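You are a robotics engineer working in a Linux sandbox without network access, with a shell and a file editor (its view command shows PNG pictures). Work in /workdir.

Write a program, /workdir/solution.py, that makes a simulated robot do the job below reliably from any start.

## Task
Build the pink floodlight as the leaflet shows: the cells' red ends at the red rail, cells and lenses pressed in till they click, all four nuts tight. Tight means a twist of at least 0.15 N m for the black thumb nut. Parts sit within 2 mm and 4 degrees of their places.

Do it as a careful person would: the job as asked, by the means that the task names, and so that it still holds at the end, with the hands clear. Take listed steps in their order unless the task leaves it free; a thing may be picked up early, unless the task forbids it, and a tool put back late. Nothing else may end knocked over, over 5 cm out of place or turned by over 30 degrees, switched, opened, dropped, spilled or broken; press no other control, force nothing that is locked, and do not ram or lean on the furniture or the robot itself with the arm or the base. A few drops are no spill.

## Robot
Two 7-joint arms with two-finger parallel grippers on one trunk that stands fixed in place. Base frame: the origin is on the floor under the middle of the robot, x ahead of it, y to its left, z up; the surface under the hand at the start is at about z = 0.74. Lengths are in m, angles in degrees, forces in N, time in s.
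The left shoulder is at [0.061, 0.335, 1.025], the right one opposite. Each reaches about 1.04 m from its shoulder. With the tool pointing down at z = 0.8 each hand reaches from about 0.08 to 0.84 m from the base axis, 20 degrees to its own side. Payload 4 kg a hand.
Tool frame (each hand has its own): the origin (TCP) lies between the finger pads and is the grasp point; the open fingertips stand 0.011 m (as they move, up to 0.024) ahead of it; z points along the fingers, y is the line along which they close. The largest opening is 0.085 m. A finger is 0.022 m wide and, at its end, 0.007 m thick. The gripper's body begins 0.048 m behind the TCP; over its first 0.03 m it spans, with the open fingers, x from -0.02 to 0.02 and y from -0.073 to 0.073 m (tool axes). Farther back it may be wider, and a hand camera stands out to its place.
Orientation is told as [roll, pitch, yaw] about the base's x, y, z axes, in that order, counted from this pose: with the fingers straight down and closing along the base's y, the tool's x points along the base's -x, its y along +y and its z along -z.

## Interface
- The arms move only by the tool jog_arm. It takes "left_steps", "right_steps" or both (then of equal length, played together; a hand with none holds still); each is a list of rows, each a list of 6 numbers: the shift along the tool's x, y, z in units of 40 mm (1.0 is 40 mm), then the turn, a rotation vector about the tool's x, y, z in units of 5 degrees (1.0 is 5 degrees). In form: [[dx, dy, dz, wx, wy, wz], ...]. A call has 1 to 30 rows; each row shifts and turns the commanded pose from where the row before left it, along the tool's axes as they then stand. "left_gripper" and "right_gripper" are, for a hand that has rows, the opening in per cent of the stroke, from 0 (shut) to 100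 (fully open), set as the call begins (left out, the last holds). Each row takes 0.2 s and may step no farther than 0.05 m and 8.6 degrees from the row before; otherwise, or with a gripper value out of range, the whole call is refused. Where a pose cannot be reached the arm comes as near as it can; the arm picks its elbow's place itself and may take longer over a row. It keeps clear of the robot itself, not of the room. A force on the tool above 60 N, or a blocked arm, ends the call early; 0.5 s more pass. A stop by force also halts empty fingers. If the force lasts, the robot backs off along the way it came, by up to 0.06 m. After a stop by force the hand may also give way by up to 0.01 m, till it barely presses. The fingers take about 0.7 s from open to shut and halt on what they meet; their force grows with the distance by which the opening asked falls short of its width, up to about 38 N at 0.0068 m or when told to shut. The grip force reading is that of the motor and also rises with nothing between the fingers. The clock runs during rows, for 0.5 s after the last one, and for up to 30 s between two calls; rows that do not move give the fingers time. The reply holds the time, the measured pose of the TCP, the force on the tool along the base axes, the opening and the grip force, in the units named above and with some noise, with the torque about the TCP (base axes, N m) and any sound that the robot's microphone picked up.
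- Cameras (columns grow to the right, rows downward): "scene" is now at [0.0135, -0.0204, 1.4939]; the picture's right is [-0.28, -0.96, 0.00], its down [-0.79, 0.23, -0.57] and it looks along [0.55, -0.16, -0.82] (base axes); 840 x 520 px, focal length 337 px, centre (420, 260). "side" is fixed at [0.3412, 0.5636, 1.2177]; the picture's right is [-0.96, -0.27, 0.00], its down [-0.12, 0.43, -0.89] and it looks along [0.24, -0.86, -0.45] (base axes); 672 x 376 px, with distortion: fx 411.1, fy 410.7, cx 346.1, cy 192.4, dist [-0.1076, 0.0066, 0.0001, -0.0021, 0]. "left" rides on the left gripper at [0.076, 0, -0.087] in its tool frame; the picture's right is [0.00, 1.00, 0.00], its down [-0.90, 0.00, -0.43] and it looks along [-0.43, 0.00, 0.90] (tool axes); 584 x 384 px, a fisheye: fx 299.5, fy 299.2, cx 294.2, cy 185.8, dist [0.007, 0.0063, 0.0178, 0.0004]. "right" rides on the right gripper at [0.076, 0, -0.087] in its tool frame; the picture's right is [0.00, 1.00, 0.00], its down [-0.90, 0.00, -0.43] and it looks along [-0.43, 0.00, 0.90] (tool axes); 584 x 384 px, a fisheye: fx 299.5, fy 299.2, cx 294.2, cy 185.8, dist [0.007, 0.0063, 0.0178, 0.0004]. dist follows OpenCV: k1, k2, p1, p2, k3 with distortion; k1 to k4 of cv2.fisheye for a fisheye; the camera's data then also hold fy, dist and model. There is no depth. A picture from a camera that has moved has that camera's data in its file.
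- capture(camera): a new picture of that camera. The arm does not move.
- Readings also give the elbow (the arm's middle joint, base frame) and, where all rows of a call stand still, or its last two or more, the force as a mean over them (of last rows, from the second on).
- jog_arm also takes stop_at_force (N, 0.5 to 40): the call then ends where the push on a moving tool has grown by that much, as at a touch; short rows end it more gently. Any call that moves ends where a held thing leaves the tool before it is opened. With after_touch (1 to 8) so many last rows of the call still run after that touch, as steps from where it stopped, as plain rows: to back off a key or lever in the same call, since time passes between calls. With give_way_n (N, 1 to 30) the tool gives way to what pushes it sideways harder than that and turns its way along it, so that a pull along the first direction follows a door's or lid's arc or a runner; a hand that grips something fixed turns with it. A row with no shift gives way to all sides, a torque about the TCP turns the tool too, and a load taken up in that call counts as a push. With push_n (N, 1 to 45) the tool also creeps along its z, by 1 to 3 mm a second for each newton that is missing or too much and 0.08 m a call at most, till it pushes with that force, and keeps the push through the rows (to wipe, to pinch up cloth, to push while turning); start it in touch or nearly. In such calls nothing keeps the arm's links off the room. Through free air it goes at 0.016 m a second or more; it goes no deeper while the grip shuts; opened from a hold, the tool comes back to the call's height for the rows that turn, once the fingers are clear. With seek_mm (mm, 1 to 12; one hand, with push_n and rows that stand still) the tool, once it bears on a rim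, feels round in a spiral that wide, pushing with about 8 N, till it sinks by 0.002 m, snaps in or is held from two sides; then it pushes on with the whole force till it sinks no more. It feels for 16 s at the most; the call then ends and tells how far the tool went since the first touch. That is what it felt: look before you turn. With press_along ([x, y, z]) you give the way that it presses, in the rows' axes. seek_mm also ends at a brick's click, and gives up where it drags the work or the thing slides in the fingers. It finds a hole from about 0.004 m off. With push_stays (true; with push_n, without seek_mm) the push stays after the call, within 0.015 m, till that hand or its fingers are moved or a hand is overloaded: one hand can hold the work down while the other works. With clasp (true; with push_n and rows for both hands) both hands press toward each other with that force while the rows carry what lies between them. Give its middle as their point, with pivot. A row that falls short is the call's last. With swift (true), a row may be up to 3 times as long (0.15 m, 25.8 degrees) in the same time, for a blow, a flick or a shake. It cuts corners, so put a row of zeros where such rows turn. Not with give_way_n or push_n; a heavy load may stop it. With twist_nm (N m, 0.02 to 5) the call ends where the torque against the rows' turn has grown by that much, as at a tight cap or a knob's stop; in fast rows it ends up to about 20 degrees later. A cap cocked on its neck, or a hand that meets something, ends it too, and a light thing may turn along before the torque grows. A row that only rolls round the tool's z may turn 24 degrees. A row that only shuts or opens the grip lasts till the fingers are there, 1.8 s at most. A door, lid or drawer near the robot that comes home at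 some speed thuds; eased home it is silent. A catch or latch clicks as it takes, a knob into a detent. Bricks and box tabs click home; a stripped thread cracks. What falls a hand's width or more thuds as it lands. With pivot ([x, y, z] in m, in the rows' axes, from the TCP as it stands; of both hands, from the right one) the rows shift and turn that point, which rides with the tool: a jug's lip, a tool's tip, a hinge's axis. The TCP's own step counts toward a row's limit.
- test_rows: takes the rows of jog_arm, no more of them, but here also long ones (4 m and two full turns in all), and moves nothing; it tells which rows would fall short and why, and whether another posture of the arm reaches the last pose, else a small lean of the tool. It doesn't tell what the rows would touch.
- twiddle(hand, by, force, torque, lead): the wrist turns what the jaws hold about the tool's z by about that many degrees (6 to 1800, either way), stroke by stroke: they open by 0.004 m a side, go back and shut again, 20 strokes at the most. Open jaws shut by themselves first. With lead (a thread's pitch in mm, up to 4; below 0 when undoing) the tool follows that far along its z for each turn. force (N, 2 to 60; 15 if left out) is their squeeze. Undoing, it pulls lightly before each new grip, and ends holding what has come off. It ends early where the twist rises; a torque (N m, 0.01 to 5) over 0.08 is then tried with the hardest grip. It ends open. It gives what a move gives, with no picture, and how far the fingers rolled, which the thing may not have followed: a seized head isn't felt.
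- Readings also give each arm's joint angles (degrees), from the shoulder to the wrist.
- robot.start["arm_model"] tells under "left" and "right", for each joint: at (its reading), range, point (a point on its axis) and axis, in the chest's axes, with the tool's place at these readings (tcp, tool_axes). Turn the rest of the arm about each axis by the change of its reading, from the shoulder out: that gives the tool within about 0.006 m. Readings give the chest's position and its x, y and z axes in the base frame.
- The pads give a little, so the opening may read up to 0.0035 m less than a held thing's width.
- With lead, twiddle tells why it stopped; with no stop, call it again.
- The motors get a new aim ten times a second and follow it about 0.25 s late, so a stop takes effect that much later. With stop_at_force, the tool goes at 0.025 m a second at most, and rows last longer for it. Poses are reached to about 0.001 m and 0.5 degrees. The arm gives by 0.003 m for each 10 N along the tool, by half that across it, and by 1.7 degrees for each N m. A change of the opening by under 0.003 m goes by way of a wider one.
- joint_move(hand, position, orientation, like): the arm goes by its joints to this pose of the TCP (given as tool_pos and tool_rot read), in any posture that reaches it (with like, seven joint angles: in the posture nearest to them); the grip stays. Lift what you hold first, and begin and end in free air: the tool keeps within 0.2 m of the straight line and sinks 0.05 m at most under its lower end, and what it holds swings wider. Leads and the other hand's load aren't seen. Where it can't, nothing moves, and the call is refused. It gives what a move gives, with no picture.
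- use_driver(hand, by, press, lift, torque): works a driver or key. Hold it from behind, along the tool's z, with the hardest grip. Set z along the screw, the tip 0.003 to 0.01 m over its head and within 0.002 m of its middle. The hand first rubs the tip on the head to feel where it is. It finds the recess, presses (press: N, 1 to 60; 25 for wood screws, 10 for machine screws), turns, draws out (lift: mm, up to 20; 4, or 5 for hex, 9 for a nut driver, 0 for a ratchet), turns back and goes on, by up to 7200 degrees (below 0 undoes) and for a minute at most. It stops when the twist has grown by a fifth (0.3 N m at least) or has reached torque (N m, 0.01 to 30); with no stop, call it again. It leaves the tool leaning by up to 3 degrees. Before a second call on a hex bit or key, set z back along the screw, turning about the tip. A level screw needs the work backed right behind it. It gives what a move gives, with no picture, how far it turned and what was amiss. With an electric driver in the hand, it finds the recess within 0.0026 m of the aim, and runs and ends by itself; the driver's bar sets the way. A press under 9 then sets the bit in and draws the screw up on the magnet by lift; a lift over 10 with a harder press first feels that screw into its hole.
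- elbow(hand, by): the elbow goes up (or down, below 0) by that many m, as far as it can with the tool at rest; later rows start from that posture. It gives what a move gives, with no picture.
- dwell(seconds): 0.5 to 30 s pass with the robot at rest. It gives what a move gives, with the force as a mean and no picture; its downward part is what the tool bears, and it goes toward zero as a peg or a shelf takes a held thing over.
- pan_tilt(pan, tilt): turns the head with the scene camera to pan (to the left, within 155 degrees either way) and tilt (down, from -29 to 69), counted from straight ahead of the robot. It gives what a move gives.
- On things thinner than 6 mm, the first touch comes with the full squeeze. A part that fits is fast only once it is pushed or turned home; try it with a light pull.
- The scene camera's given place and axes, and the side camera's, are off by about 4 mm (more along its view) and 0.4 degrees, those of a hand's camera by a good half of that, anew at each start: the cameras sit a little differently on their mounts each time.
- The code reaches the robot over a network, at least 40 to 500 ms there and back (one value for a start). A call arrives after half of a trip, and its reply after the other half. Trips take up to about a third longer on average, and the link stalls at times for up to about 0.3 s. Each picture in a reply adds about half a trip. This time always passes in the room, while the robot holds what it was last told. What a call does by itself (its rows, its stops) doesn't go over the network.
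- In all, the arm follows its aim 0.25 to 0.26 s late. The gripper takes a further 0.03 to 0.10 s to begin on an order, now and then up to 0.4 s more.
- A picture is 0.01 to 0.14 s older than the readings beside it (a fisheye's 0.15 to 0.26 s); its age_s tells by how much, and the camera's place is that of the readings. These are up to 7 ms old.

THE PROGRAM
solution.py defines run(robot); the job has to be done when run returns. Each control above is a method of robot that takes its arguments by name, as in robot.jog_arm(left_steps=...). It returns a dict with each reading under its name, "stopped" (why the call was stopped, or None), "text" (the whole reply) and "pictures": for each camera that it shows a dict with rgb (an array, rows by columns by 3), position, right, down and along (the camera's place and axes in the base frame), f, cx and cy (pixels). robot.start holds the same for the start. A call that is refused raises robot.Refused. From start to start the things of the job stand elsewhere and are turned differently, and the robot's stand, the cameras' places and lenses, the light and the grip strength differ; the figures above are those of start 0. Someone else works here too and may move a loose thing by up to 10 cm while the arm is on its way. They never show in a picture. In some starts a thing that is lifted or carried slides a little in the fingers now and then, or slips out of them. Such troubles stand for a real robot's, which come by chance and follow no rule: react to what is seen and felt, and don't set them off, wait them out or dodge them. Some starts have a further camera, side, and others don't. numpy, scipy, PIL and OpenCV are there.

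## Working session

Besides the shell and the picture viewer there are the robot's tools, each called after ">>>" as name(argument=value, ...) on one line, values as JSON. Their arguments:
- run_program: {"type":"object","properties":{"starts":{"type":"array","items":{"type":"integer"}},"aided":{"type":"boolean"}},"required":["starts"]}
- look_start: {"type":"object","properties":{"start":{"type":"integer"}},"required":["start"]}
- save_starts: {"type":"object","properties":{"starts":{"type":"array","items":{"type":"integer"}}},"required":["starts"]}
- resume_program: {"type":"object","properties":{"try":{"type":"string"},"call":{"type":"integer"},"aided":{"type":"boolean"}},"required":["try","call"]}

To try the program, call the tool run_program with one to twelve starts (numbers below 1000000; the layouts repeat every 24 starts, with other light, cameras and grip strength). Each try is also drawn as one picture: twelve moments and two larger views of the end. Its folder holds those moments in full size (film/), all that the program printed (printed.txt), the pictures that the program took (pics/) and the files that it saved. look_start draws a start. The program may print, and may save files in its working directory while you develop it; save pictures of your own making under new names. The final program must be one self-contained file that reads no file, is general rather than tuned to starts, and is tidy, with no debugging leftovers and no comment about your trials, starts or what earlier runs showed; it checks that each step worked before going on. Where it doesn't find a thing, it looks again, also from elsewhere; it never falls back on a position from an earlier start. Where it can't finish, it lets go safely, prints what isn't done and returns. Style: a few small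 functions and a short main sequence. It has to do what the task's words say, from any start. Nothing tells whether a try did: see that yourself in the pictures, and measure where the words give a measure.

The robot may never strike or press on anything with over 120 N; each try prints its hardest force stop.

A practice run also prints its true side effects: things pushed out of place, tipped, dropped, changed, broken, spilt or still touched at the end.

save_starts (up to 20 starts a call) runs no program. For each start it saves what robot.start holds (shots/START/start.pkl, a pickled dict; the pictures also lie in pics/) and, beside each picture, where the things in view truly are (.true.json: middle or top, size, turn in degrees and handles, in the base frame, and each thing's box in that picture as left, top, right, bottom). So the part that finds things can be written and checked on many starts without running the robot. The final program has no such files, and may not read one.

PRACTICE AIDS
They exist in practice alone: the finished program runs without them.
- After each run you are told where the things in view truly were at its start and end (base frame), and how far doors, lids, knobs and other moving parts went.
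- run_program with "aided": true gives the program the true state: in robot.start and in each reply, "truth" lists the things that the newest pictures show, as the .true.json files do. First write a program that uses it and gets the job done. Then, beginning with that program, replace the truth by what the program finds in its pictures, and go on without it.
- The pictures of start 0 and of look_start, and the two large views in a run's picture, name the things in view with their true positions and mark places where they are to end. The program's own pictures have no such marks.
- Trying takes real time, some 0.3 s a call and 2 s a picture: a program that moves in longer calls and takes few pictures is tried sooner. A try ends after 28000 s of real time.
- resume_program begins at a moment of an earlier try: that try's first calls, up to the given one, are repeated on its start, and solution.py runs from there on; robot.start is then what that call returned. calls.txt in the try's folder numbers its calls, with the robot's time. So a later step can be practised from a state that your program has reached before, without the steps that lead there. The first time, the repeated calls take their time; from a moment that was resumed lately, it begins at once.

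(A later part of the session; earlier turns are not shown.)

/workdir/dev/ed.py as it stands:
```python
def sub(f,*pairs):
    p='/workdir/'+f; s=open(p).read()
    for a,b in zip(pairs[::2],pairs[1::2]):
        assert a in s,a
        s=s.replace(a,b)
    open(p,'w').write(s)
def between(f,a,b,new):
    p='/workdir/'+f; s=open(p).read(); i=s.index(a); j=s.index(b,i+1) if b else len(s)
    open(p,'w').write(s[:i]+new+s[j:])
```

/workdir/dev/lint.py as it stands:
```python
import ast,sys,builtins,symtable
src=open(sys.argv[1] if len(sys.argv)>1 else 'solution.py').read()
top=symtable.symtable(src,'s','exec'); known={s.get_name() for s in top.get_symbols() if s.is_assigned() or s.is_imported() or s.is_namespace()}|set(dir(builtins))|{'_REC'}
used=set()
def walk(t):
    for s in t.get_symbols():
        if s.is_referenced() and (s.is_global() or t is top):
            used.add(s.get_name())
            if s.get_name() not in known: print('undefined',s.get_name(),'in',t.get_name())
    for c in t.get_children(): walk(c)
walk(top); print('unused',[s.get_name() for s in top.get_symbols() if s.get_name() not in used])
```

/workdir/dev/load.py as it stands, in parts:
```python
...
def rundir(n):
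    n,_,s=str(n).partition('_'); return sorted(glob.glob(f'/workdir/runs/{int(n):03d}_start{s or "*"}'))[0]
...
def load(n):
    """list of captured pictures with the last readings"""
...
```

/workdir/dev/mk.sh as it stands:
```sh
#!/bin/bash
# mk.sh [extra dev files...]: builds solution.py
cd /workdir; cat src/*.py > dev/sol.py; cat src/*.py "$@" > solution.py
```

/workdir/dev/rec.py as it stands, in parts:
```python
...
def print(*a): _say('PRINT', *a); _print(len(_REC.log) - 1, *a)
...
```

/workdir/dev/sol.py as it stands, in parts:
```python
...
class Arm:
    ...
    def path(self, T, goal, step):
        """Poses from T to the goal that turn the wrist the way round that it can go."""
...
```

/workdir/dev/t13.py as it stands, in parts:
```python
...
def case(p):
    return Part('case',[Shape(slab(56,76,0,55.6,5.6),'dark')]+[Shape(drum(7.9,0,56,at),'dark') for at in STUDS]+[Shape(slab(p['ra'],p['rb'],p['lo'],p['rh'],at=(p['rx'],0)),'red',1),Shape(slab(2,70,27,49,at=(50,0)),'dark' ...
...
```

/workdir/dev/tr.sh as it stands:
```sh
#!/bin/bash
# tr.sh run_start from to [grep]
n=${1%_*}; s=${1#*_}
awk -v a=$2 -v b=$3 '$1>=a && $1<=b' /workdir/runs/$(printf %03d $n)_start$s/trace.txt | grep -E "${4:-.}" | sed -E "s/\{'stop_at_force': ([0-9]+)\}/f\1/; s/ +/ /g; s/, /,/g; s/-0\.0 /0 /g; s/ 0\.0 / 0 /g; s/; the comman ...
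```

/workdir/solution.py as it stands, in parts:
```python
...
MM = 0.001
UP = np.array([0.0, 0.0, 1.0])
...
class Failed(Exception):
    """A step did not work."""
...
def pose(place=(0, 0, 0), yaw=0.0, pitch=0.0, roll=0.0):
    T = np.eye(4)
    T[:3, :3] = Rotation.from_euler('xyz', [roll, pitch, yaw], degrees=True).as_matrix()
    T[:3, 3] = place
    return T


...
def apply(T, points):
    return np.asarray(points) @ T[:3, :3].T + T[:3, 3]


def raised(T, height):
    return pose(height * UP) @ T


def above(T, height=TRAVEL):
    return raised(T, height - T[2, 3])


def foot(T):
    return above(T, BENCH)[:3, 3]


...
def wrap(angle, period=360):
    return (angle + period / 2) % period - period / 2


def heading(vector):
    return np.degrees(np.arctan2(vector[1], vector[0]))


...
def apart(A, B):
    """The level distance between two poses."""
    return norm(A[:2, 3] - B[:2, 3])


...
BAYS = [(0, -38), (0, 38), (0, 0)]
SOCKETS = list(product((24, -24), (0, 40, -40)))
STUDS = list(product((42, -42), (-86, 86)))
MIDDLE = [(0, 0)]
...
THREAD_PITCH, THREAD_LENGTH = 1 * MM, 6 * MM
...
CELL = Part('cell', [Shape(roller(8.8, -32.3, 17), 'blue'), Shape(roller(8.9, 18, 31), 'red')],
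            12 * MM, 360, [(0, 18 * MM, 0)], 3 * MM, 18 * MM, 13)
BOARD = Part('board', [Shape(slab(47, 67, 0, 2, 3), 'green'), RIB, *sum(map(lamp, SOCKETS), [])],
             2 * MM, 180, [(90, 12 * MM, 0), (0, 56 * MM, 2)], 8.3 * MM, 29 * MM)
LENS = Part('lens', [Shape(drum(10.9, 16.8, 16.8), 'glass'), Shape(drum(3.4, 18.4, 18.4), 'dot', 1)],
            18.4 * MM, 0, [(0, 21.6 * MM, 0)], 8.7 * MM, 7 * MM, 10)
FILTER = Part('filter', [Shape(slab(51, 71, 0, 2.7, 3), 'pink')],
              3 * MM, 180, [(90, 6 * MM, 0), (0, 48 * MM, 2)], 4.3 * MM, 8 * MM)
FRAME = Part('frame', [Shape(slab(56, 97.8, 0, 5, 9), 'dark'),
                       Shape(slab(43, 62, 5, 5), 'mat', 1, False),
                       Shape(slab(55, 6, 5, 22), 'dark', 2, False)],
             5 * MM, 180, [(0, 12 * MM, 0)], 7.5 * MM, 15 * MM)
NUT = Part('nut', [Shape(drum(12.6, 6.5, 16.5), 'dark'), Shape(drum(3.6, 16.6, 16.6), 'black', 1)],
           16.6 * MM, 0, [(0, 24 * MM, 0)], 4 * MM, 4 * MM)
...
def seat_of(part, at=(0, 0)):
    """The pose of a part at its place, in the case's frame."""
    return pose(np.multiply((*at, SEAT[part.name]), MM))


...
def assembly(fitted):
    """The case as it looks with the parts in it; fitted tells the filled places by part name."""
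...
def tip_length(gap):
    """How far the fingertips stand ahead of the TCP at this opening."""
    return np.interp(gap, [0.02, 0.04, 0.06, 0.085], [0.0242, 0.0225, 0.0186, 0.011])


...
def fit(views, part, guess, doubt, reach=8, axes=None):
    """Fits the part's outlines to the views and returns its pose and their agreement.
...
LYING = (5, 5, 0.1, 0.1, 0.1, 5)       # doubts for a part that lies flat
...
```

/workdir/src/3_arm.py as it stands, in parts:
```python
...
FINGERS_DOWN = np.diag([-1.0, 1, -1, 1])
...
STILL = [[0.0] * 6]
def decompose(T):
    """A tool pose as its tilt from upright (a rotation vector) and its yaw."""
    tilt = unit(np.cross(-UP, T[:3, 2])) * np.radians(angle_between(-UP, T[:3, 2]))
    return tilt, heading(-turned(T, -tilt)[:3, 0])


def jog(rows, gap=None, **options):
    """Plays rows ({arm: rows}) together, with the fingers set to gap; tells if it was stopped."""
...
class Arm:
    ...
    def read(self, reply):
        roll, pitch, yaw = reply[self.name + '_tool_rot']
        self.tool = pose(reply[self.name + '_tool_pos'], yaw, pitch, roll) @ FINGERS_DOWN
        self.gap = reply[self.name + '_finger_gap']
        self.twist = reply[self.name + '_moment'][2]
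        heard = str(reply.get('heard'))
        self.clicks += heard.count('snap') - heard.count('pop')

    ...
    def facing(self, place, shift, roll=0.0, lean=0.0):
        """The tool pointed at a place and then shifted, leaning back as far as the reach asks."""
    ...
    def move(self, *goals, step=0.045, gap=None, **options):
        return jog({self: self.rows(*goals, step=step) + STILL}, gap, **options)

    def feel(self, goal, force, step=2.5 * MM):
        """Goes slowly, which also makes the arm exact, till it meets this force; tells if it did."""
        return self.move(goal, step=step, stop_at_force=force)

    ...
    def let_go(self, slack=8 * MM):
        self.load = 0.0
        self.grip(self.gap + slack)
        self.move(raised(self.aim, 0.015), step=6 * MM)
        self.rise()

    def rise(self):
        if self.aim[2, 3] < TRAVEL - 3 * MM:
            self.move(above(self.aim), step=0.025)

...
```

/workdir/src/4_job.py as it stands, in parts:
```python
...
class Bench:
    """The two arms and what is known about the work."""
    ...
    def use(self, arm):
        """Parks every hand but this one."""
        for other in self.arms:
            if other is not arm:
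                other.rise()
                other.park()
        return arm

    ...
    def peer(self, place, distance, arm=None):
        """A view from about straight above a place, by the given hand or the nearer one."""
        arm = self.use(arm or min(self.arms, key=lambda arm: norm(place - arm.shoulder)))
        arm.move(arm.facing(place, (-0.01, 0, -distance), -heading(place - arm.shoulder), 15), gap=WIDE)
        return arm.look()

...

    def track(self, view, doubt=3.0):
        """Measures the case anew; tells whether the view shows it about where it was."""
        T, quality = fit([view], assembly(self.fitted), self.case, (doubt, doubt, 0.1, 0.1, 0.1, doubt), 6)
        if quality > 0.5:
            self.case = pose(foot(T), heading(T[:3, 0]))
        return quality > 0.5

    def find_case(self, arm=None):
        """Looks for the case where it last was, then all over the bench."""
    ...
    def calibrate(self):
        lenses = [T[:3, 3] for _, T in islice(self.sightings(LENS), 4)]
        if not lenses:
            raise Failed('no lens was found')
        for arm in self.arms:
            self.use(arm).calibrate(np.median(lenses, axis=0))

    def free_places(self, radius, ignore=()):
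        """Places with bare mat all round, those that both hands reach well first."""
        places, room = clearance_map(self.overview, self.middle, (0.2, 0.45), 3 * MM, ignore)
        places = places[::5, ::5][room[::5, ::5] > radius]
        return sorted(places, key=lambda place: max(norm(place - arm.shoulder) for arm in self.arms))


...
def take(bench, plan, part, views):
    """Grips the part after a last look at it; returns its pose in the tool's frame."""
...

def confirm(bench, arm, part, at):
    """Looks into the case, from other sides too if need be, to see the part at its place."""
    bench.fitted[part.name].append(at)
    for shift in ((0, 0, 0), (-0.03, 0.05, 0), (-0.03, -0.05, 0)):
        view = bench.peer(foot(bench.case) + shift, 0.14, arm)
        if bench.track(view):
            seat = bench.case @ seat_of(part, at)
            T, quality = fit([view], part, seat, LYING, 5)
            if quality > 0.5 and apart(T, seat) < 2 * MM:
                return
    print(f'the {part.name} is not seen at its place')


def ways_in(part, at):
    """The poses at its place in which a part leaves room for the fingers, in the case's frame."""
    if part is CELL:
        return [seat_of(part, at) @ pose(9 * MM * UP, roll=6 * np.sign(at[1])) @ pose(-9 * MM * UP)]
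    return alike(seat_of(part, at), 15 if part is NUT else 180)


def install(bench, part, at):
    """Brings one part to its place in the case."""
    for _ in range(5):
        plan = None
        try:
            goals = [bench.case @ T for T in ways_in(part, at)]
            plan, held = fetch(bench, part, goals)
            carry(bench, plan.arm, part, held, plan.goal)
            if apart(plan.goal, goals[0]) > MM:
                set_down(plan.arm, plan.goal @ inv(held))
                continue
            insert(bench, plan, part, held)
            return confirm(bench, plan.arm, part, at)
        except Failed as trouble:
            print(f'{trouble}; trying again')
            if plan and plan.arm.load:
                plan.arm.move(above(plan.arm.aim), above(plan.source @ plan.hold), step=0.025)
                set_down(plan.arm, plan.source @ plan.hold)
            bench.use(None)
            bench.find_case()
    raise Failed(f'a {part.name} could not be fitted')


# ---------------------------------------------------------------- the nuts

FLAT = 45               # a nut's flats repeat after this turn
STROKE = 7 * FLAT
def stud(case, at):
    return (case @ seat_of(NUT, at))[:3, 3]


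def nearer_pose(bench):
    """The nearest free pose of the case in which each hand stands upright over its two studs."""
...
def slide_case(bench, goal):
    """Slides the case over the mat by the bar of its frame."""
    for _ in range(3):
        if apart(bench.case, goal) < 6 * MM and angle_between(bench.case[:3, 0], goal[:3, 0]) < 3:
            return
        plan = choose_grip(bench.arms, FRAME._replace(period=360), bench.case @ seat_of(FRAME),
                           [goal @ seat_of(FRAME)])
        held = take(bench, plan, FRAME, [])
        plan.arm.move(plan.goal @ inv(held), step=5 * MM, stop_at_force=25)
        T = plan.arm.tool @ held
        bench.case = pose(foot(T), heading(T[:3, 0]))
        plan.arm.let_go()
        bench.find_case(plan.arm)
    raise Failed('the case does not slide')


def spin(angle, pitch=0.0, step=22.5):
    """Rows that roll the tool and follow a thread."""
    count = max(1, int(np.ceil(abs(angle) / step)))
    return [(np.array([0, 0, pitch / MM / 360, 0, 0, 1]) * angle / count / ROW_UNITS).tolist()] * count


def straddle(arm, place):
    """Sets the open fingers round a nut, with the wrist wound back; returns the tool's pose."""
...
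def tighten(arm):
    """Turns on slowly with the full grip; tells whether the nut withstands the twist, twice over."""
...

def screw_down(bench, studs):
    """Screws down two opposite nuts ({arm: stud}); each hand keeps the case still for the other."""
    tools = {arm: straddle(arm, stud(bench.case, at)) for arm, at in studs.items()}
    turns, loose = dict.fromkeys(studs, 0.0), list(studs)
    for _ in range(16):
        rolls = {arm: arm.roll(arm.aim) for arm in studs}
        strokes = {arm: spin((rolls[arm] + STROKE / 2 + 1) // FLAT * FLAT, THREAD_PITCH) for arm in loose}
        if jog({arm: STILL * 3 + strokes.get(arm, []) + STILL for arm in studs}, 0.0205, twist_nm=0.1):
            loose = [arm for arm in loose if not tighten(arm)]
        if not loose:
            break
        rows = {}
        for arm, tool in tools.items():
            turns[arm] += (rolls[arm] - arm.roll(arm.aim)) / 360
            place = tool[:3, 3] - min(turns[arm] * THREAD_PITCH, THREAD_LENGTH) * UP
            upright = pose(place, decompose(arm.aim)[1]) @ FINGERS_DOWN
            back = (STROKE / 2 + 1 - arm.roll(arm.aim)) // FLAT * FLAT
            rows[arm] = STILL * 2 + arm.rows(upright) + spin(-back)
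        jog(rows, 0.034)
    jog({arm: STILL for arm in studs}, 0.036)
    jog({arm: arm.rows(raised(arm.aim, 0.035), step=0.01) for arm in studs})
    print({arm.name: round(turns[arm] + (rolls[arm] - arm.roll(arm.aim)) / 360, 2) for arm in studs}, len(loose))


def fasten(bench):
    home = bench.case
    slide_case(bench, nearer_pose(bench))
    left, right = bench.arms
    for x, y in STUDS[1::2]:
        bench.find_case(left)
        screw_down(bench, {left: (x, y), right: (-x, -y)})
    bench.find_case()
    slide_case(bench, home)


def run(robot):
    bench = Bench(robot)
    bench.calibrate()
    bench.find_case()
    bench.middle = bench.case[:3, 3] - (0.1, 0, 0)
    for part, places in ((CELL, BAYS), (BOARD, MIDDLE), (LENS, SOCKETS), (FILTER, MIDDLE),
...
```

```bash
cd /workdir && dev/tr.sh 21_3 30 200 'jog' | cut -c1-200 | head -60
```

```text
 44 jog r t 95.6 f5 [0.5161,0.1677,0.7676] [-0.1,0.4,83.8] F [0.0,-0.5,-0.3] M 0 g 0.0304 
 51 jog r t 107.9 f4 [0.7189,-0.1941,0.7816] [6.0,0.1,-179.9] F [-0.7,0.1,0.6] M -0.04 g 0.0181 STOP
 52 jog r t 110.1 f13 [0.7192,-0.1942,0.7754] [6.0,0.2,-179.9] F [-0.1,0.2,1.3] M -0.02 g 0.0181 STOP heard: snap
 67 jog r t 133.2 f5 [0.6039,0.0511,0.7726] [-0.1,-10.7,72.4] F [-0.9,0.0,0.3] M -0.05 g 0.0297 
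 74 jog r t 144.7 f4 [0.7174,-0.1219,0.7814] [-6.0,0.1,179.3] F [1.4,0.1,-0.9] M -0.02 g 0.0182 STOP
 75 jog r t 147.0 f13 [0.7189,-0.1216,0.7753] [-6.0,0.0,179.3] F [-0.5,0.2,0.9] M -0.02 g 0.0182 STOP heard: snap
 90 jog l t 168.6 f5 [0.6217,0.1482,0.7775] [0.1,0.7,-160.2] F [-0.2,-0.1,-0.5] M 0 g 0.0301 
 94 jog l t 178.6 f4 [0.5241,0.0524,0.7678] [-0.1,0.0,59.7] F [-0.4,1.1,1.5] M 0.01 g 0.0183 
107 jog r t 199.5 f5 [0.5236,0.0527,0.7687] [-0.1,0.7,-120.1] F [-0.3,0.9,0.0] M 0.02 g 0.0304 
114 jog r t 210.1 f4 [0.7191,-0.1576,0.7839] [-0.1,0.0,-180.0] F [-0.2,-0.2,-1.1] M 0.01 g 0.018 STOP
115 jog r t 212.4 f13 [0.7203,-0.1574,0.7774] [-0.1,0.3,-179.9] F [0.4,-0.1,0.4] M 0.01 g 0.018 STOP heard: snap
130 jog r t 232.7 f5 [0.5717,-0.4462,0.7725] [-0.1,-0.1,98.5] F [0.1,-0.2,0.1] M 0 g 0.024 
137 jog r t 246.7 f4 [0.7177,-0.1576,0.801] [-0.1,-0.1,-89.7] F [0.2,0.2,0.3] M -0.02 g 0.012 STOP
152 jog r t 267.7 f5 [0.6237,-0.0218,0.7732] [-0.1,2.9,-164.0] F [-0.4,0.3,-0.3] M 0.01 g 0.0332 
159 jog r t 277.5 f4 [0.7409,-0.1578,0.8037] [0.1,3.0,-179.5] F [0.2,0.8,-0.1] M 0.01 g 0.0214 STOP heard: snap
176 jog r t 299.1 f5 [0.5892,-0.0638,0.7741] [0.1,6.2,-99.9] F [-0.4,-0.6,-0.3] M 0.01 g 0.0346 
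183 jog r t 309.6 f4 [0.7402,-0.1175,0.8042] [0.1,6.1,-179.7] F [-0.1,0.3,0.4] M 0.02 g 0.0221 STOP heard: snap
198 jog r t 327.8 f5 [0.5094,-0.0502,0.7733] [-0.1,3.0,-153.5] F [0.0,0.0,-0.7] M -0.01 g 0.0339 
```

```bash
cd /workdir
cat dev/ed.py; cd dev; cat > t19.py <<'E'
from load import *
import collections
c=collections.Counter()
for d in sorted(glob.glob('/workdir/runs/0[12]*')):
    if not os.path.exists(d+'/log.pkl'): continue
    log=pickle.load(open(d+'/log.pkl','rb'))
    for i,(n,kw,r) in enumerate(log):
        if r.get('heard'): c[n,str(r['heard'])]+=1
        if r.get('stopped') and 'left the tool' in r['stopped']:
            h=[k for k in kw if 'steps' in k][0][:-6]
            j=i-1
            while 'time' not in log[j][2]: j-=1
            print(d[14:],i,r['time'],r[h+'_tool_pos'],r[h+'_finger_gap'],r.get('heard'),r['stopped'][:90])
print(c)
log=pickle.load(open(rundir('21_3')+'/log.pkl','rb'))
print([ (n,list(r)) for n,kw,r in log if n=='capture'][0])
E
python t19.py
```

```text
def sub(f,*pairs):
    p='/workdir/'+f; s=open(p).read()
    for a,b in zip(pairs[::2],pairs[1::2]):
        assert a in s,a
        s=s.replace(a,b)
    open(p,'w').write(s)
def between(f,a,b,new):
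    p='/workdir/'+f; s=open(p).read(); i=s.index(a); j=s.index(b,i+1) if b else len(s)
    open(p,'w').write(s[:i]+new+s[j:])
012_start1 48 101.2 [0.5326, 0.1661, 0.863] 0.0 None stopped in row 8 (left hand): the held thing left the tool; the commanded pose is now the 
013_start13 47 96.6 [0.5336, 0.1027, 0.8617] 0.0 None stopped in row 8 (right hand): the held thing left the tool; the commanded pose is now the
013_start13 115 207.4 [0.6341, 0.0797, 0.8628] 0.0001 None stopped in row 8 (left hand): the held thing left the tool; the commanded pose is now the 
017_start13 101 173.6 [0.6237, 0.1163, 0.8188] 0.0 None stopped in row 10 (left hand): the held thing left the tool; the commanded pose is now the
017_start18 313 444.7 [0.7223, -0.1712, 0.8645] 0.0 None stopped in row 28 (right hand): the held thing left the tool; the commanded pose is now th
017_start7 74 130.3 [0.6137, 0.1495, 0.8145] 0.0 None stopped in row 10 (left hand): the held thing left the tool; the commanded pose is now the
Counter({('jog_arm', 'snap'): 117, ('jog_arm', 'pop'): 9})
('capture', ['stopped', 'text', 'taken', 'truth', 'pictures', 'real'])
```

```bash
cd /workdir/dev && cat > e.py <<'E'
from ed import *
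sub('src/3_arm.py',"        self.twist = reply[self.name + '_moment'][2]\n","")
f='src/4_job.py'
sub(f,'''    def free_places(''','''    def unclicked(self):
        """How many of the cells and lenses in the case are not clicked in."""
        return len(self.fitted['cell'] + self.fitted['lens']) - sum(arm.clicks for arm in self.arms)

    def free_places(''')
between(f,'def confirm(','def ways_in(','''def seen_in_place(bench, arm, part, at):
    """Looks into the case, from other sides too if need be; tells whether the part is at its place."""
    fitted = {**bench.fitted, part.name: bench.fitted[part.name] + [at]}
    for shift in ((0, 0, 0), (-0.03, 0.05, 0), (-0.03, -0.05, 0)):
        view = bench.peer(foot(bench.case) + shift, 0.14, arm)
        if bench.track(view, fitted):
            seat = bench.case @ seat_of(part, at)
            T, quality = fit([view], part, seat, LYING, 5)
            if quality > 0.55 and apart(T, seat) < 2 * MM:
                return True
    return False


def press_home(bench, arm, part):
    """Presses on the fitted parts of this kind with the shut fingers, till all are clicked in."""
    for at in bench.fitted[part.name][::-1] * 2:
        if bench.unclicked() > 0:
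            top = apply(bench.case @ seat_of(part, at), 18 * MM * UP)
            roll = wrap(heading(bench.case[:3, 0]) - heading(top - arm.shoulder), 180)
            tool = arm.facing(top, (0, 0, -tip_length(0)), roll)
            bench.use(arm).move(above(tool), raised(tool, 0.03), gap=0)
            arm.feel(raised(tool, -8 * MM), 1.5 * part.press)
            arm.rise()
            bench.find_case(arm)
    if bench.unclicked() > 0:
        raise Failed(f'a {part.name} does not click in')


''')
sub(f,'''    def track(self, view, doubt=3.0):''','''    def track(self, view, fitted=None):''',
'''assembly(self.fitted), self.case, (doubt, doubt, 0.1, 0.1, 0.1, doubt), 6)''','''assembly(fitted or self.fitted), self.case, (3, 3, 0.1, 0.1, 0.1, 3), 6)''',
'''            return confirm(bench, plan.arm, part, at)
''','''            if not (seen_in_place(bench, plan.arm, part, at) or part.press):
                raise Failed(f'the {part.name} is not seen at its place')
            break
''',
'''            bench.find_case()
    raise Failed(f'a {part.name} could not be fitted')
''','''            bench.find_case()
    else:
        raise Failed(f'a {part.name} could not be fitted')
    bench.fitted[part.name].append(at)
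    press_home(bench, plan.arm, part)
''',
'''        held = take(bench, plan, FRAME, [])
''','''        if not plan:
            break
        held = take(bench, plan, FRAME, [])
''','''the case does not slide''','''the case cannot be slid to where it should be''')
between(f,'def screw_down(',None,'''def screw_down(bench, studs):
    """Screws down two opposite nuts ({arm: stud}); each hand keeps the case still for the other."""
    tools = {arm: straddle(arm, stud(bench.case, at)) for arm, at in studs.items()}
    depths, loose = dict.fromkeys(studs, 0.0), list(studs)
    for _ in range(16):
        rolls = {arm: arm.roll(arm.aim) for arm in studs}
        strokes = {arm: spin((rolls[arm] + STROKE / 2 + 1) // FLAT * FLAT, THREAD_PITCH) for arm in loose}
        if jog({arm: STILL * 3 + strokes.get(arm, []) + STILL for arm in studs}, 0.0205, twist_nm=0.1):
            loose = [arm for arm in loose if not tighten(arm)]
        rows = {}
        for arm, tool in tools.items():
            depths[arm] += (rolls[arm] - arm.roll(arm.aim)) / 360 * THREAD_PITCH
            place = tool[:3, 3] - min(depths[arm], THREAD_LENGTH) * UP
            upright = pose(place, decompose(arm.aim)[1]) @ FINGERS_DOWN
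            back = (STROKE / 2 + 1 - arm.roll(arm.aim)) // FLAT * FLAT
            rows[arm] = STILL * 2 + arm.rows(upright) + spin(-back)
        if not loose:
            break
        jog(rows, 0.034)
    jog({arm: STILL for arm in studs}, 0.036)
    jog({arm: arm.rows(raised(arm.aim, 0.035), step=0.01) for arm in studs})
    bench.tight += [at for arm, at in studs.items() if arm not in loose and depths[arm] > 0.8 * THREAD_LENGTH]


def fasten(bench):
    """Tightens the nuts with the case drawn nearer to the hands, and puts the case back."""
    home = bench.case
    slide_case(bench, nearer_pose(bench))
    left, right = bench.arms
    for x, y in STUDS[1::2]:
        bench.find_case(left)
        screw_down(bench, {left: (x, y), right: (-x, -y)})
    bench.find_case()
    slide_case(bench, home)


# ---------------------------------------------------------------- the job

STEPS = [(CELL, BAYS), (BOARD, MIDDLE), (LENS, SOCKETS), (FILTER, MIDDLE), (FRAME, MIDDLE), (NUT, STUDS)]


def report(bench):
    missing = {f'{part.name} to fit': len(places) - len(bench.fitted[part.name]) for part, places in STEPS}
    missing.update({'part to click in': bench.unclicked(), 'nut to tighten': len(STUDS) - len(bench.tight)})
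    undone = [f'{count} x {what}' for what, count in missing.items() if count > 0]
    print('Not done: ' + ', '.join(undone) if undone else 'The floodlight is built.')


def run(robot):
    bench = Bench(robot)
    try:
        bench.calibrate()
        bench.find_case()
        bench.middle = foot(bench.case) - (0.1, 0, 0)
        for part, places in STEPS:
            for at in places:
                install(bench, part, at)
        fasten(bench)
    except (Failed, robot.Refused) as trouble:
        print(f'Stopped: {trouble}')
        for arm in bench.arms:
            arm.let_go()
    report(bench)
    bench.use(None)
''')
E
python e.py && cd .. && dev/mk.sh dev/rec.py && python dev/lint.py && python -c "import ast;ast.parse(open('solution.py').read())"
```

```text
unused ['_restore']
```

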